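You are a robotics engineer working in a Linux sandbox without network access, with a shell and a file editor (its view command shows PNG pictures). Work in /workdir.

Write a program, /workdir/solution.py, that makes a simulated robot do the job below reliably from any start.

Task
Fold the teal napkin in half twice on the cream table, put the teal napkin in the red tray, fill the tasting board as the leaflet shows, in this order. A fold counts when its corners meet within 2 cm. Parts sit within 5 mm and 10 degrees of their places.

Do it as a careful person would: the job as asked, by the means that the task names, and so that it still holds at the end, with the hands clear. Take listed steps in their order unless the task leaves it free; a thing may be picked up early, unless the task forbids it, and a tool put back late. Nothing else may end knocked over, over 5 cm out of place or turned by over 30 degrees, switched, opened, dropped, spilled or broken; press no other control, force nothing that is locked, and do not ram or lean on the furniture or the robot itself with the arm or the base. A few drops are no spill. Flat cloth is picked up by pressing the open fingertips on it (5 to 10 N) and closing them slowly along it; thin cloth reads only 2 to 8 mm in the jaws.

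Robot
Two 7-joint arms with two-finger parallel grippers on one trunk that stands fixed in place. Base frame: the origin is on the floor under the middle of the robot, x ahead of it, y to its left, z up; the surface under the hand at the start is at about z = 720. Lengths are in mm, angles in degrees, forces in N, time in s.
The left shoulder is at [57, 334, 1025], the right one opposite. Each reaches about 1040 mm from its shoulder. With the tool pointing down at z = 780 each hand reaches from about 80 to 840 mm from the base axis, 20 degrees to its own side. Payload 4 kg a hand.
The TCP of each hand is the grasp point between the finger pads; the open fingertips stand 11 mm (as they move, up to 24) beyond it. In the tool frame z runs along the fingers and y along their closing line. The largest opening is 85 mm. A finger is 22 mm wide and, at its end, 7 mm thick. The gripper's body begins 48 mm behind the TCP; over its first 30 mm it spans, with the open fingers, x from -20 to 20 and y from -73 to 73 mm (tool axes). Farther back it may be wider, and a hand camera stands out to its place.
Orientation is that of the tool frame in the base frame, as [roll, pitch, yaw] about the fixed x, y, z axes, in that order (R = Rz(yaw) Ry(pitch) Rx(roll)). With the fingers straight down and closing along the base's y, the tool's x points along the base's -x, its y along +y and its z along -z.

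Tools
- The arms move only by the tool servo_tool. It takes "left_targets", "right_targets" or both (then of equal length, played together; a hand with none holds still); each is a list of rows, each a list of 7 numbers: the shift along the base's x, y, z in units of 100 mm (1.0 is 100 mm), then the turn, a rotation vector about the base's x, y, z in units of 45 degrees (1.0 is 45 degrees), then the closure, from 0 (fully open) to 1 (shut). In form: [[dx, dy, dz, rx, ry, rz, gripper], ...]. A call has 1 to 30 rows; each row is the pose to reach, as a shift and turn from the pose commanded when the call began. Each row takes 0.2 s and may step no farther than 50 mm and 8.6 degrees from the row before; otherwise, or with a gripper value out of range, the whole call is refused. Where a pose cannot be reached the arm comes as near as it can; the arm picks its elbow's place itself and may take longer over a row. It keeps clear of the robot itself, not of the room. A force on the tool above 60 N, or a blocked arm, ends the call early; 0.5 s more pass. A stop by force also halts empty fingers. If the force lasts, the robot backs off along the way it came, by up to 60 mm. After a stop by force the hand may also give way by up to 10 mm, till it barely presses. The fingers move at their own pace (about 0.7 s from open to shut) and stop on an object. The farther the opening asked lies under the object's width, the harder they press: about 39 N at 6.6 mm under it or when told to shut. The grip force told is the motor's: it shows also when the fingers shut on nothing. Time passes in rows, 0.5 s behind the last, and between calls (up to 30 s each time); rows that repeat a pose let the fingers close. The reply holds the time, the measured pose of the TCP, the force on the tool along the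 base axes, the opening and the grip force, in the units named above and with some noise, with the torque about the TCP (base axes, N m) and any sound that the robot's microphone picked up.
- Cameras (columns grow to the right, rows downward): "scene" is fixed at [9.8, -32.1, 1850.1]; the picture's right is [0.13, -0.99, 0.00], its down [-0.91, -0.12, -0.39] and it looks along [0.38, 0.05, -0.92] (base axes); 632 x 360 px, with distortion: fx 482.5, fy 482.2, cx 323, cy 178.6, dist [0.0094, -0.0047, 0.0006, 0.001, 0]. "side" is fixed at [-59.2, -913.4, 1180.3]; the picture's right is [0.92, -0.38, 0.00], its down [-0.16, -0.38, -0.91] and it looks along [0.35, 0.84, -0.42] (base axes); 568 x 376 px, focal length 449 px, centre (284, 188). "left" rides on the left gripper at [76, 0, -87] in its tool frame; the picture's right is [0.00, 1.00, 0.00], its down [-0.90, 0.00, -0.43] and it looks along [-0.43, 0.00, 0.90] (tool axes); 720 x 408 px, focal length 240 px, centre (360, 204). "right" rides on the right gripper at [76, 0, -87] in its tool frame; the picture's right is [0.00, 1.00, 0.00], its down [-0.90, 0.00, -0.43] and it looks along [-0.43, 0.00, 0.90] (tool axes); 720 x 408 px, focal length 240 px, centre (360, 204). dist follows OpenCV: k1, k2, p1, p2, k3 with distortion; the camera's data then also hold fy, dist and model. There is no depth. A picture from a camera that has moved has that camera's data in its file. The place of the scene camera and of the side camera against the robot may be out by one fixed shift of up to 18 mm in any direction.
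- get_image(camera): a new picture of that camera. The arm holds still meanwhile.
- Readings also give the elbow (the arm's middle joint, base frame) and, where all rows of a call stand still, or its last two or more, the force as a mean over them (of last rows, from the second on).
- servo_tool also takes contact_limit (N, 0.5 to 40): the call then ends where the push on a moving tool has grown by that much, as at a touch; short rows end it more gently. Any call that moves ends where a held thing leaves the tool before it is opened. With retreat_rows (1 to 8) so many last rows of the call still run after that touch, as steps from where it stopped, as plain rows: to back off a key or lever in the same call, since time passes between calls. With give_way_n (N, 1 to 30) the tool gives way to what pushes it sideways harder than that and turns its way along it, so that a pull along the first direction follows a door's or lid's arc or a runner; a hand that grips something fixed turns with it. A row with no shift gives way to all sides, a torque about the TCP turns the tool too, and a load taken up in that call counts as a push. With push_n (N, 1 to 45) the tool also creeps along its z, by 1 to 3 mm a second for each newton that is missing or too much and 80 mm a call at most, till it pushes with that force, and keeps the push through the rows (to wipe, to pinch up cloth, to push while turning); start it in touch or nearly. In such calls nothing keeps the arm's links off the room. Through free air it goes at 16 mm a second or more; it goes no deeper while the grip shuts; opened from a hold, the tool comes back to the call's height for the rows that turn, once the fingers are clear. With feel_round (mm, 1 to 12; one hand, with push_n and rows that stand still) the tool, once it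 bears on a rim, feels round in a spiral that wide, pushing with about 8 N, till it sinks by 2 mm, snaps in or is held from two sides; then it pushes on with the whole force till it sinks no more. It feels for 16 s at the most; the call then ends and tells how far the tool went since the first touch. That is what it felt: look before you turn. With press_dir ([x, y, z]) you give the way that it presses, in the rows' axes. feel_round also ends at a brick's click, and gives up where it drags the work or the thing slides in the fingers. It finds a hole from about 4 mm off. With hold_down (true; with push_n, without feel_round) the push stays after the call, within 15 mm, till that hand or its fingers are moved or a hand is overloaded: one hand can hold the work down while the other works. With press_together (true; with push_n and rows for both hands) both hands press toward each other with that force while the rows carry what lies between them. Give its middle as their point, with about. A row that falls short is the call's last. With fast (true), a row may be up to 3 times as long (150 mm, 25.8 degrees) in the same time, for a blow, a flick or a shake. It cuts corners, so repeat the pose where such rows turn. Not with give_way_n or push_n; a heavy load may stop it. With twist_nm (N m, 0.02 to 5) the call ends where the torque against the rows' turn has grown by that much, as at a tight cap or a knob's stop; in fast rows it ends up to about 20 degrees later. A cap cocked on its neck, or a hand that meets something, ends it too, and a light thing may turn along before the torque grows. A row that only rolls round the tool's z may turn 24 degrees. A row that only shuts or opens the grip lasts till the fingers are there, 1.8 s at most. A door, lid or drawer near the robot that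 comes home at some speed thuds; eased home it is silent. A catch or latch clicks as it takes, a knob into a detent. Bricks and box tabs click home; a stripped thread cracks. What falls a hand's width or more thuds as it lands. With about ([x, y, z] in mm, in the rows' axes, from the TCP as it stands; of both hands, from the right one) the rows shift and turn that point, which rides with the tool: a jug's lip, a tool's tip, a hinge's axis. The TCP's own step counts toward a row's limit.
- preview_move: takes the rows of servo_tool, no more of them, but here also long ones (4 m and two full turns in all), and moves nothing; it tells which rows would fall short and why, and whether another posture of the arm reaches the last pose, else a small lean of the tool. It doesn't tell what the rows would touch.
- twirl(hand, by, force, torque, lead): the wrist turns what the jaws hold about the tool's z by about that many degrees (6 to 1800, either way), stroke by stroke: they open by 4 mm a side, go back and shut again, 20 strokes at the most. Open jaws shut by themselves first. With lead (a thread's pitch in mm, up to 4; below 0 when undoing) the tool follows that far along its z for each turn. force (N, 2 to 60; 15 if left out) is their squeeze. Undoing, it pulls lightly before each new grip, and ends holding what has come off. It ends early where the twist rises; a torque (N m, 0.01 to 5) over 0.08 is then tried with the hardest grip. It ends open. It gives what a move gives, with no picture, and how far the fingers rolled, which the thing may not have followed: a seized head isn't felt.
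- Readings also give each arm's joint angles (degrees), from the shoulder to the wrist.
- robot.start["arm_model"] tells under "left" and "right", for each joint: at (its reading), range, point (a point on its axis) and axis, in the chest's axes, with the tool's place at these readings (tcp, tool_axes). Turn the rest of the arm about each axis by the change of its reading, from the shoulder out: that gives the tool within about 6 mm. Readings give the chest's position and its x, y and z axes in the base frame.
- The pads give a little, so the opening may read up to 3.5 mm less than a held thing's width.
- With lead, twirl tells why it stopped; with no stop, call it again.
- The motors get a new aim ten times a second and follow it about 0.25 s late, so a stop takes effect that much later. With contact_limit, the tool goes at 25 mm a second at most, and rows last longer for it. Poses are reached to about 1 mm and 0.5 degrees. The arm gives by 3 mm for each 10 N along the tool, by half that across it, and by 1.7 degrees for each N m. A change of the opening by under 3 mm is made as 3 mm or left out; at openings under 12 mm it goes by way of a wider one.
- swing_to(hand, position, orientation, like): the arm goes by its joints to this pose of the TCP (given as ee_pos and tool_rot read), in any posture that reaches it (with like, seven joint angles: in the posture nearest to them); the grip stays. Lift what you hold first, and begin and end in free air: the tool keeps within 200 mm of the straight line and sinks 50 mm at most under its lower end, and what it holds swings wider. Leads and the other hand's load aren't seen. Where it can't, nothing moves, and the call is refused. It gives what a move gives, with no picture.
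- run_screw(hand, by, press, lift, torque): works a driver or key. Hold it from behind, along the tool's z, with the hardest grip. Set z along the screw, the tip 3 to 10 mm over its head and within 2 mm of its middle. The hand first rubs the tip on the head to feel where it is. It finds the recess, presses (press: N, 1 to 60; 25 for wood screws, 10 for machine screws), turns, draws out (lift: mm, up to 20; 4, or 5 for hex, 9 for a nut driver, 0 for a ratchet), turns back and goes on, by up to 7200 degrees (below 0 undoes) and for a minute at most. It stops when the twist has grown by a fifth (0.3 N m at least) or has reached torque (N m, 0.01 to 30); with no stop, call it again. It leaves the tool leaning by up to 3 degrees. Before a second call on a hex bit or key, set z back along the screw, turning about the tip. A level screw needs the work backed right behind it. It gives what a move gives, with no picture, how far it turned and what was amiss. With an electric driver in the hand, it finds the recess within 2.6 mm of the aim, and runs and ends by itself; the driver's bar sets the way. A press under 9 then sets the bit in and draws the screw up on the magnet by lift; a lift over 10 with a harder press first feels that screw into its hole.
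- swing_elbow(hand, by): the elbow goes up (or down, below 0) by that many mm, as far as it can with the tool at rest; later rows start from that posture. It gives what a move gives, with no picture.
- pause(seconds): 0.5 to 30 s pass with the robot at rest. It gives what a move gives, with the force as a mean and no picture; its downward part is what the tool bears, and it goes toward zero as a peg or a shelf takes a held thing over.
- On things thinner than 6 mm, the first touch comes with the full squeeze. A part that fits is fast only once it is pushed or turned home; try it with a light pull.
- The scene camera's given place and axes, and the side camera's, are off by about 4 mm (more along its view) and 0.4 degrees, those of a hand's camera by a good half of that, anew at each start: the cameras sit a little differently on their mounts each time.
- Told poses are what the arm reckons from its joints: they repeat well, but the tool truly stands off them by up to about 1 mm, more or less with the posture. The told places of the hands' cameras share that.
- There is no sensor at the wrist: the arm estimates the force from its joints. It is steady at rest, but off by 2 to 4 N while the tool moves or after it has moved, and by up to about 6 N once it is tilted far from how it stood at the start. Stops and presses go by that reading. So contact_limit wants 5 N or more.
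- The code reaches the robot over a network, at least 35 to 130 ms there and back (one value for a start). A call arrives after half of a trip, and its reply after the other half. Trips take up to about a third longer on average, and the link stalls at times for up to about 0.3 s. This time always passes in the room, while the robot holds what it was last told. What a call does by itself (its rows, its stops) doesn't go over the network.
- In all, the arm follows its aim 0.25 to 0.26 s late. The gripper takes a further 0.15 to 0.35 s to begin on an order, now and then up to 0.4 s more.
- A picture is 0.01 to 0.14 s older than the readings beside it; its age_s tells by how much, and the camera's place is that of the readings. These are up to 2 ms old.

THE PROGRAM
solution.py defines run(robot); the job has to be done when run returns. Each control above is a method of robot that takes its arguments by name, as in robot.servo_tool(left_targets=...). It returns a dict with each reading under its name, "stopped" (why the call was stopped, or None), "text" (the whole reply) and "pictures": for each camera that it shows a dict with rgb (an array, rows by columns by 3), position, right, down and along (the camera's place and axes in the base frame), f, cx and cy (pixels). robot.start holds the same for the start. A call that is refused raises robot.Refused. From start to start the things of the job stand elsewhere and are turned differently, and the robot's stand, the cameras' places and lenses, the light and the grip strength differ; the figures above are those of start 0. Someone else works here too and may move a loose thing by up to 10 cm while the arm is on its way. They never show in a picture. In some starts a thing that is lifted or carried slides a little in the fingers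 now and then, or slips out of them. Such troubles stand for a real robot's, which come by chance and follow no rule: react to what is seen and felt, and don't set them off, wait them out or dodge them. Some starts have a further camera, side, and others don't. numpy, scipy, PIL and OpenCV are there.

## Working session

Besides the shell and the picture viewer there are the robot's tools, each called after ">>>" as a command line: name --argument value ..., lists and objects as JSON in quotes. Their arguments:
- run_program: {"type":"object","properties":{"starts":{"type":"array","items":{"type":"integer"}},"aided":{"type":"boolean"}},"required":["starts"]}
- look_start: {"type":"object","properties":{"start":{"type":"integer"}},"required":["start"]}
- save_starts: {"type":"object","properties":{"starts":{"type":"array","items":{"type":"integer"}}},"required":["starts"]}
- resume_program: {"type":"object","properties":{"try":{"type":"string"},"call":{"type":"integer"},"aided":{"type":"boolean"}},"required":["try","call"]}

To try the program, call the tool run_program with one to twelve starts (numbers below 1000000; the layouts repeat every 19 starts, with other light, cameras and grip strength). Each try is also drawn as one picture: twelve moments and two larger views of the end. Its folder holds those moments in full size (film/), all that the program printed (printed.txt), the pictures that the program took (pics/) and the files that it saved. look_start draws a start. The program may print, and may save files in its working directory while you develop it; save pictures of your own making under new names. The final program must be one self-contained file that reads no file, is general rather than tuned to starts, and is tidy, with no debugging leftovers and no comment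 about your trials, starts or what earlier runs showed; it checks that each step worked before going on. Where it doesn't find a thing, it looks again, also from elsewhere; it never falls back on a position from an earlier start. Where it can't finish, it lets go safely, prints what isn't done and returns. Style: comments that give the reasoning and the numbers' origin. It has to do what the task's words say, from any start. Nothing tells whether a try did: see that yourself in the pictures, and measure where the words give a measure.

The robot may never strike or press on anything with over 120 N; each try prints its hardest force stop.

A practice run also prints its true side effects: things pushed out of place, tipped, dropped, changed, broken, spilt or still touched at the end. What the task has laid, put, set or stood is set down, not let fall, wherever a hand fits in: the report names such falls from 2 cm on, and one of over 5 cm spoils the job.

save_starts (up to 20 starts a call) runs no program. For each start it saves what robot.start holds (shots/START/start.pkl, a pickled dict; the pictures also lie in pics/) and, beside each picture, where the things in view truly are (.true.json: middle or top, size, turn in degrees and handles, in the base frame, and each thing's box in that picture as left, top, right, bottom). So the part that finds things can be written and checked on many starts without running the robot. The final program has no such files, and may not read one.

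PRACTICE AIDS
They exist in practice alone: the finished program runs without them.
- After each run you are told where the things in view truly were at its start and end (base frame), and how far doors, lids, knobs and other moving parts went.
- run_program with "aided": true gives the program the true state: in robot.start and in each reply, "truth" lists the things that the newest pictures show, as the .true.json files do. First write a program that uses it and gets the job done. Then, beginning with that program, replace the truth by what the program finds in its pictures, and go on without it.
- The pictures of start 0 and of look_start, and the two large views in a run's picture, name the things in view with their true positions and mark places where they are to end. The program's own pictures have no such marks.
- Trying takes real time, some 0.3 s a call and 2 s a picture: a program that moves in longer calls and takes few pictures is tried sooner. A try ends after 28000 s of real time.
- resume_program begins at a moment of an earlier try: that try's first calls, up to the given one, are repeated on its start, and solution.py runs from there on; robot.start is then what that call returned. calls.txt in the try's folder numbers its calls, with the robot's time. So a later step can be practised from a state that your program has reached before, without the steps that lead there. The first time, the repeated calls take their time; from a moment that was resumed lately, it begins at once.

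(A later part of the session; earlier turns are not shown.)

```bash
cd /workdir && ls && wc -l src/*.py exp/*.py && cat build.sh lg.sh
```

```text
__pycache__
build.sh
exp
geo.py
ld.py
lg.sh
mock.py
mont.py
pics
q
runs
shots
solution.py
spots.py
src
start0
tr.py
view
  277 src/a_motion.py
  157 src/b_room.py
  129 src/d_outline.py
  151 src/e_cloth.py
  232 src/f_napkin.py
   54 exp/common.py
   23 exp/e1.py
   45 exp/e2.py
    7 exp/e3.py
    7 exp/e4.py
   28 exp/e5.py
   20 exp/e6.py
   46 exp/e7.py
   32 exp/e8.py
   59 exp/lib.py
   28 exp/q.py
   10 exp/r1.py
  126 exp/rel.py
 1431 total
#!/bin/bash
cd /workdir; cat src/*.py > solution.py; for f in "$@"; do cat exp/$f.py >> solution.py; done; python3 -m py_compile solution.py; date
#!/bin/bash
grep -v '^TRUTH' runs/$1_start$2/log.txt | grep -E "${3:-.}" | sed -E 's/\.0\b//g; s/, /,/g; s/ +/ /g; s/([0-9]\.[0-9])[0-9]+/\1/g; s/ [0-9]{2}:[0-9]{2} / /; s/\. / /g; s/\.\]/]/g' | cut -c1-${W:-170}
```

```bash
cd /workdir && cat src/a_motion.py src/b_room.py
```

```text
from functools import cached_property

import cv2
import numpy as np
from scipy import ndimage, optimize
from scipy.spatial.transform import Rotation

HANDS = ("left", "right")
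OTHER = {"left": "right", "right": "left"}
UP = np.array([0.0, 0.0, 1.0])
FULL_OPEN = 85.0


class GiveUp(Exception):
    """A step that cannot be finished; the message says why."""


class Setback(GiveUp):
    """A step that went wrong, but may work when it is tried afresh."""


# ---------------------------------------------------------------- geometry

def unit(v):
    v = np.asarray(v, float)
    return v / max(np.linalg.norm(v), 1e-9)


def norm(v):
    return float(np.linalg.norm(v))


def heading(degrees):
    return np.array([np.cos(np.radians(degrees)), np.sin(np.radians(degrees))])


def bearing(v):
    return float(np.degrees(np.arctan2(v[1], v[0])))


def perp(v):
    return np.array([-v[1], v[0]])


def wrap(angle, period=360.0):
    return (angle + period / 2) % period - period / 2


def at(xy, z):
    return np.array([xy[0], xy[1], z], float)


def tip_reach(opening):
    """How far the fingertips stand beyond the TCP: 11 mm open, 24 mm shut, on the arc of a 57 mm link."""
    return np.sqrt(57.15 ** 2 - (opening / 2 - 5.5) ** 2) - 32.55


# ------------------------------------------------------------------ motion

class Pose:
    """A hand's aim: TCP, yaw about the vertical, lean and jaw opening.

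    At yaw 0 the fingers point down and close along y, and the hand camera looks along +x. The yaw is not wrapped,
    since the last joint is not endless. `lean` is the level direction in which the fingers point, times the
    degrees by which they do so.
    """

    def __init__(self, p, yaw, lean=(0.0, 0.0), opening=FULL_OPEN):
        self.p, self.yaw, self.opening = np.array(p, float), float(yaw), float(opening)
        self.lean = np.array(lean, float)

    def but(self, **changes):
        return Pose(**{**vars(self), **changes})

    def shifted(self, by):
        return self.but(p=self.p + by)

    def towards(self, other, t):
        return Pose(**{k: v + t * (getattr(other, k) - v) for k, v in vars(self).items()})

    @property
    def axes(self):
        tilt = Rotation.from_rotvec([self.lean[1], -self.lean[0], 0.0], degrees=True)
        return (tilt * Rotation.from_euler("z", self.yaw, degrees=True)).as_matrix() @ np.diag([-1.0, 1.0, -1.0])


class Arms:
    """The robot's tools in terms of absolute poses."""

    SHOULDER = {"left": np.array([57.0, 334.0, 1025.0]), "right": np.array([57.0, -334.0, 1025.0])}
    WRIST_BACK = 310.0    # TCP to wrist joint, from the arm model
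    WRIST_RANGE = (280.0, 715.0)   # shoulder to wrist joint: 260 mm folded up and 734 mm stretched, less margins

    def __init__(self, robot):
        self.robot, self.reply = robot, robot.start
        self.yaw, self.opening = {}, {}
        for hand in HANDS:
            self.unwrap_yaw(hand)
            self.opening[hand] = min(self.width(hand), FULL_OPEN) if self.squeeze(hand) < 10 else 0.0

    def width(self, hand):
        return self.reply[hand + "_grip_width"]

    def squeeze(self, hand):
        return self.reply[hand + "_finger_force"]

    def force(self, hand):
        return np.array(self.reply.get(hand + "_mean force", self.reply[hand + "_wrist_force"]), float)

    def pose(self, hand):
        """The measured pose, with the opening that was last asked for."""
        axes = Rotation.from_euler("xyz", self.reply[hand + "_tool_rot"], degrees=True).as_matrix()
        lean = unit(axes[:2, 2]) * np.degrees(np.arccos(np.clip(-axes[2, 2], -1, 1)))
        turn = Pose(np.zeros(3), 0.0, lean).axes.T @ axes
        yaw = self.yaw[hand] + wrap(-bearing(turn[:2, 0]) - self.yaw[hand])
        return Pose(self.reply[hand + "_ee_pos"], yaw, lean, self.opening[hand])

    def overreach(self, hand, pose):
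        """The vector by which the wrist would have to lie beyond its range."""
        arm = pose.p - self.WRIST_BACK * pose.axes[:, 2] - self.SHOULDER[hand]
        return unit(arm) * (norm(arm) - np.clip(norm(arm), *self.WRIST_RANGE))

    def reaches(self, hand, pose):
        return not self.overreach(hand, pose).any()

    def middle_yaw(self, hand, place):
        """The yaw at which the last joint is in the middle of its range: the camera then faces the shoulder."""
        return bearing(place[:2] - self.SHOULDER[hand][:2]) + (180.0 if hand == "left" else -180.0)

    def unwrap_yaw(self, hand):
        joint = self.reply[hand + "_joint angles"][6]
        middle = self.middle_yaw(hand, np.array(self.reply[hand + "_ee_pos"]))
        self.yaw[hand] = middle - joint if hand == "left" else middle + joint

    def allowed_yaw(self, hand, place, yaw, period=360.0, near=None):
        """Of the yaws that equal `yaw` up to `period`, the one nearest to `near` that the last joint has room for."""
        middle = self.middle_yaw(hand, place)
        near = self.yaw[hand] if near is None else near
        options = middle + wrap(yaw - middle, period) + period * np.arange(-180 // period - 1, 180 // period + 2)
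        return float(min(options, key=lambda y: abs(y - near) + 100 * max(abs(y - middle) - 160, 0)))

    def call(self, tool, **arguments):
        self.reply = getattr(self.robot, tool)(**arguments)
        return self.reply

    def picture(self, camera):
        picture = self.robot.get_image(camera=camera)["pictures"][camera]
        return View(picture, self.width(camera) if camera in HANDS else None)

    def play(self, rows, **options):
        """Plays one pose per row for each hand in `rows`; returns why it was stopped, or None."""
        base = {hand: self.pose(hand) for hand in rows}
        count = len(next(iter(rows.values())))
        first = 0
        while first < count:
            # A call takes 30 rows, and its turns must stay under half a revolution to be unambiguous.
            last = first + 1
            while last < min(first + 30, count) and all(abs(rows[h][last].yaw - base[h].yaw) < 150 for h in rows):
                last += 1
            targets = {}
            for hand, poses in rows.items():
                targets[hand + "_targets"] = [self._row(base[hand], pose) for pose in poses[first:last]]
                base[hand] = poses[last - 1]
                self.yaw[hand], self.opening[hand] = base[hand].yaw, base[hand].opening
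            stopped = self.call("servo_tool", **targets, **options)["stopped"]
            if stopped:
                return stopped
            if not options and any(norm(self.pose(hand).p - base[hand].p) > 12 for hand in rows):
                return "the arm fell short of its aim"
            first = last
        return None

    @staticmethod
    def _row(base, pose):
        turn = Rotation.from_matrix(pose.axes @ base.axes.T).as_rotvec(degrees=True)
        closure = np.clip(1 - pose.opening / FULL_OPEN, 0, 1)
        return [float(v) for v in (*(pose.p - base.p) / 100, *turn / 45, closure)]

    def move(self, ways, step=40.0, rest=0, **options):
        """Moves each hand in `ways` through its poses in straight lines, `step` mm a row, then rests some rows."""
        ways = {hand: way if isinstance(way, list) else [way] for hand, way in ways.items()}
        now = {hand: self.pose(hand) for hand in ways}
        rows = {hand: [] for hand in ways}
        for goals in zip(*ways.values()):
            goals = dict(zip(ways, goals))
            count = 1
            for hand, goal in goals.items():
                turn = np.hypot(goal.yaw - now[hand].yaw, norm(goal.lean - now[hand].lean))
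                count = max(count, int(np.ceil(norm(goal.p - now[hand].p) / step)), int(np.ceil(turn / 7.5)))
            for hand, goal in goals.items():
                rows[hand] += [now[hand].towards(goal, (i + 1) / count) for i in range(count)]
            now = goals
        return self.play({hand: poses + poses[-1:] * rest for hand, poses in rows.items()}, **options)


# ------------------------------------------------------------------ vision

class View:
    """A picture with its camera: goes between pixels and places in the base frame."""

    def __init__(self, picture, opening=None):
        self.rgb, self.opening = np.asarray(picture["rgb"], np.uint8), opening
        self.position = np.array(picture["position"], float)
        self.axes = np.array([picture["right"], picture["down"], picture["along"]], float)
        self.matrix = np.array([[picture["f"], 0, picture["cx"]],
                                [0, picture.get("fy", picture["f"]), picture["cy"]], [0, 0, 1]], float)
        # cx and cy count from the picture's corner, array indices from the middle of the first pixel.
        self.matrix[:2, 2] -= 0.5
        self.dist = np.array(picture.get("dist", np.zeros(5)), float)

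    def pixels(self, points):
        local = (np.asarray(points, float) - self.position) @ self.axes.T
        depth = np.maximum(local[..., 2], 1e-3)
        x, y = np.clip(local[..., 0] / depth, -3, 3), np.clip(local[..., 1] / depth, -3, 3)
        k1, k2, p1, p2, k3 = self.dist
        r2 = x * x + y * y
        radial = 1 + r2 * (k1 + r2 * (k2 + r2 * k3))
        x, y = x * radial + 2 * p1 * x * y + p2 * (r2 + 2 * x * x), y * radial + p1 * (r2 + 2 * y * y) + 2 * p2 * x * y
        return np.stack([self.matrix[0, 2] + self.matrix[0, 0] * x, self.matrix[1, 2] + self.matrix[1, 1] * y], -1)

    def rays(self, pixels):
        pixels = np.asarray(pixels, float)
        flat = cv2.undistortPoints(pixels.reshape(-1, 1, 2), self.matrix, self.dist).reshape(pixels.shape)
        return np.concatenate([flat, np.ones_like(flat[..., :1])], -1) @ self.axes

    def on_plane(self, pixels, z):
        """The x and y at which the pixels' rays meet the level plane at height z."""
        rays = self.rays(pixels)
        return self.position[:2] + rays[..., :2] * ((z - self.position[2]) / np.minimum(rays[..., 2:], -1e-3))

    def sample(self, points, image=None):
        """The picture (or an image of its size) at an array of places; 0 outside it."""
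        where = self.pixels(points).astype(np.float32)
        return cv2.remap(self.rgb if image is None else image, where[..., 0], where[..., 1], cv2.INTER_LINEAR)

    @cached_property
    def clear(self):
        """1 where the picture shows the room, 0 where a hand camera sees its own fingers."""
        rows, columns = np.indices(self.rgb.shape[:2])
        if self.opening is None:
            return np.ones(rows.shape, np.float32)
        # The fingertips are 120 mm from the lens, so 2 px to the mm; their links slope away down the picture.
        aside = np.abs(columns - self.matrix[0, 2]) - self.opening
        tips = 222 + 15 * (self.opening / FULL_OPEN) ** 3
        fingers = (aside > -10) & (rows > tips + 0.5 * np.maximum(aside - 45, 0))
        return (~fingers & (rows < 365)).astype(np.float32)

    @cached_property
    def logs(self):
        """Log of red, green and blue: differences of these do not change with the brightness."""
        return np.log(cv2.GaussianBlur(self.rgb.astype(np.float32), (0, 0), 0.7) + 8)

    @cached_property
    def tint(self):
        """`logs` less those of the table, which takes out the light's and the camera's colour cast."""
        logs = self.logs[::6, ::6]
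        places = self.on_plane(6.0 * np.moveaxis(np.indices(logs.shape[:2])[::-1], 0, -1), TABLE)
        red, blue = logs[..., 0] - logs[..., 1], logs[..., 2] - logs[..., 1]
        cream = (self.clear[::6, ::6] > 0) & (logs[..., 1] > np.log(70)) & (np.abs(red - 0.08) < 0.2) & (blue > -0.55)
        cream &= (np.abs(places[..., 0] - 540) < 270) & (np.abs(places[..., 1]) < 550)
        return self.logs - (np.median(logs[cream], axis=0) if cream.sum() > 30 else np.float32([5.25, 5.2, 5.0]))

    @cached_property
    def teal(self):
        """About 0.85 on teal things and 0.25 in their sheen; 0.1 on grey ones, 0 on the table."""
        return self.tint @ np.array([-1, 0.5, 0.5], np.float32)

    def covered_by(self, box, slanted=False):
        """The pixels that a box takes up; a slanted one is a wedge that rises along its first axis."""
        foot = box.corners()
        points = [at(p, TABLE) for p in foot] + [at(p, TABLE + box.height) for p in (foot[1:3] if slanted else foot)]
        points = np.array([a + t * (b - a) for a in points for b in points for t in np.linspace(0, 0.5, 6)])
        points = points[(points - self.position) @ self.axes[2] > 20]
        mask = np.zeros(self.rgb.shape[:2], np.uint8)
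        if len(points) > 2:
            cv2.fillConvexPoly(mask, cv2.convexHull(self.pixels(points).astype(np.int32)), 1)
        return mask > 0


# -------------------------------------------------------------------- room

TABLE = 720.0        # height of the table top
TIP = 24.0           # fingertips beyond the TCP at openings under 40 mm
FLAVOURS = ("vanilla", "strawberry", "chocolate")   # the leaflet's order, from left to right


class Box:
    """An upright prism on the table: a turned rectangle, its outline grown by `radius`, `height` mm tall."""

    def __init__(self, centre, yaw, size, height, radius=0.0):
        self.centre, self.yaw, self.size = np.array(centre[:2], float), float(yaw), np.array(size, float)
        self.height, self.radius = height, radius

    @property
    def axes(self):
        return np.array([heading(self.yaw), heading(self.yaw + 90)])

    def place(self, local):
        return self.centre + np.asarray(local, float) @ self.axes

    def local(self, xy):
        return (np.asarray(xy, float)[..., :2] - self.centre) @ self.axes.T

    def corners(self):
        return self.place(np.array([[-1, -1], [1, -1], [1, 1], [-1, 1]]) * self.size / 2)

    def distance(self, points):
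        """From places (x, y) to the footprint, below 0 inside it; from places (x, y, z) to the solid."""
        points = np.asarray(points, float)
        over = np.abs(self.local(points)) - self.size / 2
        flat = np.linalg.norm(np.maximum(over, 0), axis=-1) + np.minimum(over.max(-1), 0) - self.radius
        if points.shape[-1] == 2:
            return flat
        above = points[..., 2] - TABLE - self.height
        return np.where(above > 0, np.hypot(np.maximum(flat, 0), above), np.maximum(flat, above))


def hand_balls(pose):
    """Balls (centres, radii) that enclose a hand, with its camera and wrist."""
    half, reach = pose.opening / 2, tip_reach(pose.opening)
    balls = [(0, 0, z, 48) for z in (-100, -150, -200, -250, -310)]
    balls += [(76, 0, -87, 27), (55, 25, -195, 36), (55, -25, -195, 36), (-55, 0, -140, 25)]
    for side in (1, -1):
        balls += [(x, side * (half + 3.5), reach - z, 5) for x in (-6, 6) for z in (5, 15, 25)]
        balls += [(0, side * (half + 12), reach - 45, 15), (0, side * (0.5 * half + 33), reach - 65, 17),
                  (0, side * (0.2 * half + 46), -68, 20)]
    balls = np.array(balls, float)
    return pose.p + balls[:, :3] @ pose.axes.T, balls[:, 3]


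def hands_gap(one, other):
    (p, r), (q, s) = hand_balls(one), hand_balls(other)
    return float(np.min(np.linalg.norm(p[:, None] - q, axis=2) - r[:, None] - s))


class Room:
    """What is known to stand on the table."""

    def __init__(self):
        self.near_edge = None   # x of the table's edge on the robot's side
        self.things = {}        # name: Box

    def solids(self, without=()):
        solids = []
        for name, box in self.things.items():
            if name == "leaflet":
                # It leans back, so it is taken as a flight of steps.
                for i in range(8):
                    step = Box(box.place([box.size[0] * i / 16, 0]), box.yaw, box.size * [1 - i / 8, 1], 0)
                    step.height = box.height * (i + 1) / 8
                    solids.append(step)
            elif name not in without:
                solids.append(box)
        return solids

    def gap(self, points, without=()):
        return np.min([box.distance(points) for box in self.solids(without)], axis=0)

    def table_gap(self, xy):
        """How far places are inside the table's long edges; it is 610 mm deep."""
        x = np.asarray(xy)[..., 0]
        return np.minimum(x - self.near_edge, self.near_edge + 610 - x)

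    def hand_gap(self, pose, without=()):
        centres, radii = hand_balls(pose)
        wall = self.near_edge + 610 - centres[:, 0]
        return float(np.min(np.minimum(self.gap(centres, without), wall) - radii))


class Job:
    """The arms, the room, and the moves that need both."""

    def __init__(self, arms, room):
        self.arms, self.room = arms, room

    def leaning(self, hand, point, beyond, yaw, opening, level=False):
        """The pose that has `point` on its axis, `beyond` mm past the TCP, and leans only as far as reach needs.

        With `level` it leans about the closing line alone, so that both fingertips stay equally high.
        """
        way = unit(self.arms.overreach(hand, Pose(point + beyond * UP, yaw))[:2])
        if level:
            way = heading(yaw) * np.sign(heading(yaw) @ way)
        for degrees in range(0, 46, 3):
            pose = Pose(point, yaw, way * degrees, opening)
            pose.p = point - beyond * pose.axes[:, 2]
            if self.arms.reaches(hand, pose):
                break
        return pose

    def fingertips_at(self, hand, point, yaw, opening, level=False):
        return self.leaning(hand, point, TIP, yaw, opening, level)

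    def in_reach(self, hand, pose):
        """The pose, leaning about its fingertips if the arm could not reach it otherwise."""
        if self.arms.reaches(hand, pose):
            return pose
        return self.fingertips_at(hand, pose.p + TIP * pose.axes[:, 2], pose.yaw, pose.opening)

    def camera_over(self, hand, xy, height, yaw):
        """A pose whose camera is `height` above the table and has xy in the middle of what the fingers leave free."""
        # The camera is 76 mm to the side of the TCP and 87 mm above it; that middle is 6 degrees off the tool's axis.
        return self.leaning(hand, at(xy + (76 - 0.1 * height) * heading(yaw), TABLE), height - 87, yaw, FULL_OPEN)

    def gap(self, hand, pose, without=()):
        """A pose's clearance from the room and, less a margin, from the other hand."""
        return min(self.room.hand_gap(pose, without), hands_gap(pose, self.arms.pose(OTHER[hand])) - 20)

    def travel(self, hand, goal, below=0.0, load_radius=0.0, without=(), step=45.0):
        """Goes up, across and down to `goal`, high enough for the hand and for a load `below` mm under the TCP."""
        now = self.arms.pose(hand)
        start, end = now.but(p=at(now.p, 0), opening=goal.opening), goal.but(p=at(goal.p, 0))
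        way = [start.towards(end, t) for t in np.linspace(0, 1, 25)]
        centres, radii = map(np.concatenate, zip(*map(hand_balls, way)))
        centres = np.concatenate([centres, [pose.p - below * UP for pose in way]])
        radii = np.concatenate([radii, np.full(len(way), load_radius)])
        height = max(now.p[2], goal.p[2])
        while height < 1080 and np.min(self.room.gap(centres + height * UP, without) - radii) < 15:
            height += 10
        start, end = (pose.shifted(height * UP) for pose in (start, end))
        start, end = (pose.shifted(-self.arms.overreach(hand, pose)) for pose in (start, end))
        self.go({hand: [start, end, goal]}, step=step)

    def go(self, ways, **options):
        stopped = self.arms.move(ways, **options)
        if stopped:
            raise Setback(stopped)

    def park(self, hand):
        """Takes a hand up and to its own side, out of the other arm's way and of its camera's view."""
        side = 1 if hand == "left" else -1
        goal = Pose([340, side * 400 - 70, 1050], side * 90)
        if norm(self.arms.pose(hand).p - goal.p) > 20:
            self.travel(hand, goal)
```

```bash
cd /workdir && cat src/d_outline.py src/e_cloth.py
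```

```text
# ------------------------------------------------------------------ napkin

SIDE = 310.0          # the napkin's edge
NEAREST = 215.0       # x of hands that hold it up: the robot's own stand ends at about 150
PINCH_OPENING = 34.0  # gathers a ridge some 15 mm high, which the pads can hold
PINCH_FORCE = 7.0     # the middle of the 5 to 10 N that picks cloth up
TIP_DEPTH = 17.0      # pinch this far in from a corner where other layers may lie under it
CORNER_DEPTH = 27.0   # and this far where it lies free: both fingertips then stand on cloth
HEM_DEPTH = 15.0      # from a hem: half a finger's width and 4 mm
LOOP = 22.0           # height of the loop in which the cloth lies at a fold


class Corner:
    """A convex corner of an outline, with the direction and straight length of each of its two legs."""

    def __init__(self, p, legs, lengths):
        self.p, self.legs, self.lengths = p, legs, lengths
        self.inward = unit(legs[0] + legs[1])
        self.angle = float(np.degrees(np.arccos(np.clip(legs[0] @ legs[1], -1, 1))))

    def misses(self, xy):
        """By how many degrees the better leg misses a place."""
        way = unit(xy[:2] - self.p)
        return float(np.degrees(np.arccos(np.clip(max(leg @ way for leg in self.legs), -1, 1))))


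class Outline:
    """The napkin as seen from above in one picture, taken as lying at height z."""

    def __init__(self, view, room, z=TABLE + 1):
        self.corners, self.points, self.area, self.whole = [], np.zeros((0, 2)), 0.0, False
        seen = view.clear > 0
        if "rack" in room.things:   # the spoons are teal too, and so are their pictures on the leaflet
            seen &= ~view.covered_by(room.things["rack"]) & ~view.covered_by(room.things["leaflet"], slanted=True)
        # Traced at three times the picture's size, the edge is good to a fraction of a pixel.
        teal = np.where(seen, view.teal - 0.15 * (view.logs[..., 1] < np.log(55)), 0)   # black is noisy
        large = cv2.resize(teal.astype(np.float32), None, fx=3, fy=3, interpolation=cv2.INTER_LINEAR)
        mask = cv2.morphologyEx((large > 0.24).astype(np.uint8), cv2.MORPH_OPEN, np.ones((5, 5)))
        mask = cv2.morphologyEx(mask, cv2.MORPH_CLOSE, np.ones((5, 5)))
        contour = max(cv2.findContours(mask, cv2.RETR_EXTERNAL, cv2.CHAIN_APPROX_NONE)[0], key=cv2.contourArea, default=None)
        if contour is None or cv2.contourArea(contour) < 9 * 250:
            return
        pixels = (contour[:, 0] - 1) / 3
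        places = ndimage.gaussian_filter1d(view.on_plane(pixels, z), 1.5, axis=0, mode="wrap")
        # At a spacing of 1 mm an index is a length.
        run = np.concatenate([[0], np.cumsum(np.linalg.norm(np.diff(places, axis=0), axis=1))])
        along = np.arange(0, min(run[-1], 4000))
        self.points = np.stack([np.interp(along, run, places[:, k]) for k in (0, 1)], 1)
        inside = ndimage.binary_erosion(seen, iterations=3)[tuple(np.round(pixels[:, ::-1]).astype(int).T)]
        self.real = np.interp(along, run, inside) > 0.99   # False where the view ends rather than the napkin
        moments = cv2.moments(self.points.astype(np.float32))
        self.area, self.whole = moments["m00"], bool(self.real.all())
        self.centre = np.array([moments["m10"], moments["m01"]]) / self.area
        self._find_corners()

    def _find_corners(self, leg=20):
        points, count = self.points, len(self.points)
        back, ahead = np.roll(points, leg, 0) - points, np.roll(points, -leg, 0) - points
        winding = np.sign(np.sum(points[:, 0] * np.roll(points[:, 1], -1) - points[:, 1] * np.roll(points[:, 0], -1)))
        cross = winding * (ahead[:, 0] * back[:, 1] - ahead[:, 1] * back[:, 0])
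        angle = np.degrees(np.arctan2(cross, np.sum(ahead * back, 1))) % 360
        lowest = ndimage.minimum_filter1d(angle + 1e-6 * np.arange(count), leg + 1, mode="wrap")
        for i in np.flatnonzero((angle < 140) & (angle + 1e-6 * np.arange(count) <= lowest)):
            if not self.real[np.arange(i - leg, i + leg) % count].all():
                continue
            lines, lengths = [], []
            for way in (1, -1):
                run = points[(i + way * np.arange(min(330, count // 2))) % count]
                length = 20
                while length + 5 < len(run) and self.line(run[4:length + 5])[2] < 1.8 + length / 70:
                    length += 5
                lines.append(self.line(run[4:min(length, 45)]))
                lengths.append(norm(run[min(length, len(run) - 1)] - run[0]))
            (p, u, _), (q, v, _) = lines
            crossing = p + u * ((q - p) @ perp(v)) / (u @ perp(v)) if abs(u @ perp(v)) > 0.2 else points[i]
            self.corners.append(Corner(crossing if norm(crossing - points[i]) < 8 else points[i], (u, v), lengths))

    @staticmethod
    def line(run):
        """Middle, direction and largest deviation of the line through a run of points."""
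        middle = run.mean(0)
        way = np.linalg.svd(run - middle, full_matrices=False)[2][0]
        way = way * np.sign(way @ (run[-1] - run[0]))
        return middle, way, float(np.abs((run - middle) @ perp(way)).max())

    def corner_near(self, xy, within):
        near = [c for c in self.corners if norm(c.p - xy) < within]
        return min(near, key=lambda c: norm(c.p - xy) + 0.2 * abs(c.angle - 90), default=None)

    def rectangle(self):
        """The smallest rectangle round the outline."""
        centre, size, yaw = cv2.minAreaRect(self.points.astype(np.float32))
        return Box(centre, yaw, size, 0)

    def middle_line(self, spot):
        """The middles of the left and right hems if the napkin lies flat enough to tell them, else None.

        That takes two square corners from which the side hems run straight to beyond their middles.
        """
        found = []
        for a in self.corners:
            for b in self.corners:
                across = spot.axes @ (a.p - b.p)
                if abs(norm(across) - SIDE) > 14 or abs(bearing(across) - 90) > 45:
                    continue
                way = unit(perp(a.p - b.p)) * np.sign(perp(a.p - b.p) @ (self.centre - a.p))
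                middles = [self.along_hem(c, way) for c in (a, b)]
                fault = abs(a.angle - 90) + abs(b.angle - 90) + abs(norm(across) - SIDE)
                if all(m is not None for m in middles) and fault < 30 and norm(middles[0] - middles[1]) > SIDE - 22:
                    found.append((fault, *middles))
        return min(found, key=lambda line: line[0])[1:] if found and self.area > 0.8 * SIDE ** 2 else None

    def along_hem(self, corner, way):
        """The place half a side from a corner along the hem that leaves it by `way`, if that hem runs straight."""
        first = int(np.argmin(np.linalg.norm(self.points - corner.p, axis=1)))
        runs = [self.points[(first + step * np.arange(int(SIDE / 2) + 25)) % len(self.points)] for step in (1, -1)]
        run = max(runs, key=lambda run: (run[-1] - corner.p) @ way)
        _, direction, bend = self.line(run[4:])
        if bend > 7 or direction @ way < np.cos(np.radians(12)):
            return None
        return run[np.argmin(np.abs(np.linalg.norm(run - corner.p, axis=1) - SIDE / 2))]

    def edge_towards(self, inside, way):
        """Where the ray from a place inside the outline leaves it."""
        offsets = self.points - inside
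        on_ray = offsets[(np.abs(offsets @ perp(way)) < 6) & (offsets @ way > 0)]
        return inside + way * np.median(on_ray @ way)


class Cloth:
    """Looks at the napkin, pinches it, and trails it over the table."""

    def __init__(self, job):
        self.job, self.arms, self.room = job, job.arms, job.room
        self.centre = None   # where the napkin was last seen or laid
        self.body = {}       # for each grip: the bearing in which the cloth leaves it, less the hand's yaw

    def outline(self, hand, z=TABLE + 1):
        return Outline(self.arms.picture(hand), self.room, z)

    def look(self, height=480.0, yaw=-90.0, z=TABLE + 1):
        """The whole outline, from the right hand's camera."""
        self.job.park("left")
        for attempt in range(4):
            self.job.travel("right", self.job.camera_over("right", self.centre, height + 50 * attempt, yaw))
            outline = self.outline("right", z)
            if outline.area:
                moved, self.centre = norm(outline.centre - self.centre), outline.centre
                if outline.whole and (moved < 60 or attempt):
                    break
        if not outline.area:
            raise GiveUp("the napkin is not to be seen")
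        dbg.cloth('look', outline)  #D
        return outline

    def pinch_pose(self, hand, xy, ridge, turn=0.0):
        """The hand's pose for a ridge at xy along the bearing `ridge`, with room to turn by `turn` afterwards."""
        options = []
        for half in (0, 180):
            yaw = self.arms.allowed_yaw(hand, xy, ridge + half)
            pose = self.job.fingertips_at(hand, at(xy, TABLE), yaw, PINCH_OPENING, level=True)
            strain = max(abs(yaw + t - self.arms.middle_yaw(hand, xy)) for t in (0, turn))
            cost = max(strain - 120, 0) + 3 * max(15 - self.job.gap(hand, pose), 0) + 0.03 * abs(yaw - self.arms.yaw[hand])
            options.append((cost, half, pose))
        pose = min(options)[2]
        if self.room.hand_gap(pose) < 2 or not self.arms.reaches(hand, pose):
            raise Setback("no hand can get at the napkin there")
        return pose

    def pinch(self, hand, pose, body):
        """Presses the open fingertips on the cloth and shuts them slowly along it."""
        self.job.go({hand: pose.shifted(10 * UP)}, step=30)
        self.arms.move({hand: pose.shifted(-8 * UP)}, step=4, contact_limit=5)
        now = self.arms.pose(hand)
        self.arms.play({hand: [now.but(opening=pose.opening * part) for part in (1, 0.8, 0.6, 0.4, 0.2, 0, 0)]},
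                       push_n=PINCH_FORCE, press_dir=[0, 0, -1])
        self.job.go({hand: self.arms.pose(hand).shifted(6 * UP)}, step=3)
        self.body[hand] = body - pose.yaw
        dbg.log('  pinch', hand, now.p, round(now.yaw), now.lean.round(), 'w', self.arms.width(hand), self.arms.squeeze(hand))  #D
        if not self.holds(hand):
            raise Setback("the fingers shut on no cloth")

    def take_corner(self, hand, corner, depth, turn=0.0):
        """Finds a corner again from close by and pinches a ridge along its bisector, which leaves no crease in a hem."""
        pose = self.pinch_pose(hand, corner.p + depth * corner.inward, bearing(corner.inward), turn)
        self.job.travel(hand, pose.shifted(100 * UP))
        corner = self.outline(hand).corner_near(corner.p, 30)
        if corner is None:
            raise Setback("the napkin's corner is no longer where it was")
        body = bearing(corner.inward)
        self.pinch(hand, self.pinch_pose(hand, corner.p + depth * corner.inward, body, turn), body)

    def holds(self, hand):
        """Empty jaws shut to nothing; a ridge of cloth reads about 2 mm."""
        return self.arms.opening[hand] < 1 and self.arms.width(hand) > 0.7

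    def tips(self, hand):
        pose = self.arms.pose(hand)
        return pose.p + TIP * pose.axes[:, 2]

    def carry(self, ways, **options):
        stopped = self.arms.move(ways, **options)
        if stopped or not all(self.holds(hand) for hand in ways):
            raise Setback(stopped or "the napkin slipped from the fingers")

    def held_at(self, hand, point, body):
        """The pose with the fingertips at `point` and the cloth leaving them along the bearing `body`."""
        middle = self.arms.middle_yaw(hand, point)
        yaw = np.clip(self.arms.allowed_yaw(hand, point, body - self.body[hand]), middle - 155, middle + 155)
        return self.job.fingertips_at(hand, point, yaw, 0.0)

    def trail(self, ends, way, length, ramp=100.0, floor=TABLE):
        """Lifts the napkin until its `length` hangs free, then lays it down behind hands that go along `way`.

        `ends` holds each hand's last pose. The hem first brushes the table over a shallow ramp, which turns it
        backwards; then the hands sink a little less than they advance, which keeps the cloth taut.
        """
        arms, hands = self.arms, list(ends)
        last = {hand: pose.p + TIP * pose.axes[:, 2] for hand, pose in ends.items()}
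        low = min(point[2] for point in last.values()) - floor
        run = 15 + 1.15 * (length - 46 - low)
        if way[0] > 0.5:
            ramp = np.clip((min(point[0] for point in last.values()) - NEAREST) / way[0] - run, 40, ramp)

        def pose(hand, point, like):
            return self.job.in_reach(hand, like.but(p=point - TIP * like.axes[:, 2]))

        def on_course(hand, back, height):
            return pose(hand, at(last[hand][:2] - back * way, max(floor + height, last[hand][2])), ends[hand])

        # Up over the cloth's own middle, so that it sweeps nothing; then across, two hands swinging round each other.
        now = {hand: self.tips(hand) for hand in hands}
        first = {hand: last[hand][:2] - (run + ramp) * way for hand in hands}
        here, there = (np.mean([points[hand][:2] for hand in hands], axis=0) for points in (now, first))
        over, top = (here + self.centre) / 2, floor + length + 30
        ways = {}
        for hand in hands:
            start, arm, final = arms.pose(hand), now[hand][:2] - here, first[hand] - there
            ways[hand] = [start.shifted(25 * UP), pose(hand, at(over + arm, max(top, now[hand][2] + 25)), start)]
            for t in (1 / 3, 2 / 3, 1):
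                side = heading(bearing(arm) + t * wrap(bearing(final) - bearing(arm))) * (norm(arm) + t * (norm(final) - norm(arm)))
                ways[hand].append(pose(hand, at(over + t * (there - over) + side, top), start.towards(ends[hand], t)))
        self.carry({hand: poses[:1] for hand, poses in ways.items()}, step=10)
        self.carry({hand: poses[1:] for hand, poses in ways.items()}, step=30, rest=4)
        dbg.truth('hang', 'scene')  #D
        course = [(run + ramp, length + 8), (run, length - 40), (15, low + 6), (0, low)]
        self.carry({hand: [on_course(hand, *point) for point in course] for hand in hands}, step=22)
        self.centre = np.mean([point[:2] for point in last.values()], axis=0) - way * length / 2

    def let_go(self, wipes):
        """Opens the fingers and wipes each pair away by its vector, which lays the ridge over instead of hooking it."""
        now = {hand: self.arms.pose(hand).but(opening=PINCH_OPENING + 6) for hand in wipes}
        self.arms.move(now, rest=2)
        self.arms.move({hand: [pose.shifted(at(wipes[hand], 0)), pose.shifted(at(1.2 * wipes[hand], 70))]
                        for hand, pose in now.items()}, step=14)

    def floor(self, xy):
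        """The lowest height at which opening fingertips stay clear of what stands at xy."""
        return max([TABLE + 6] + [TABLE + box.height + 8 for box in self.room.solids() if box.distance(np.array(xy[:2])) < 40])

    def put_down(self, over):
        """Lays down whatever the hands still hold, by the place `over`, and lets go."""
        holding = [hand for hand in HANDS if self.holds(hand)]
        for hand in set(HANDS) - set(holding):
            if self.arms.opening[hand] < PINCH_OPENING:
                self.let_go({hand: np.zeros(2)})
            self.job.park(hand)
        if holding:
            now = {hand: self.tips(hand) for hand in holding}
            shift = over - np.mean(list(now.values()), axis=0)[:2]
            ways = {}
            for hand, point in now.items():
                end, yaw = point[:2] + shift, self.arms.pose(hand).yaw
                ways[hand] = [self.job.fingertips_at(hand, p, yaw, 0.0)
                              for p in (point + 30 * UP, at(end, point[2] + 30), at(end, self.floor(end) + 25))]
            self.arms.move(ways, step=25)
            self.let_go({hand: np.zeros(2) for hand in holding})
            self.centre = over
```

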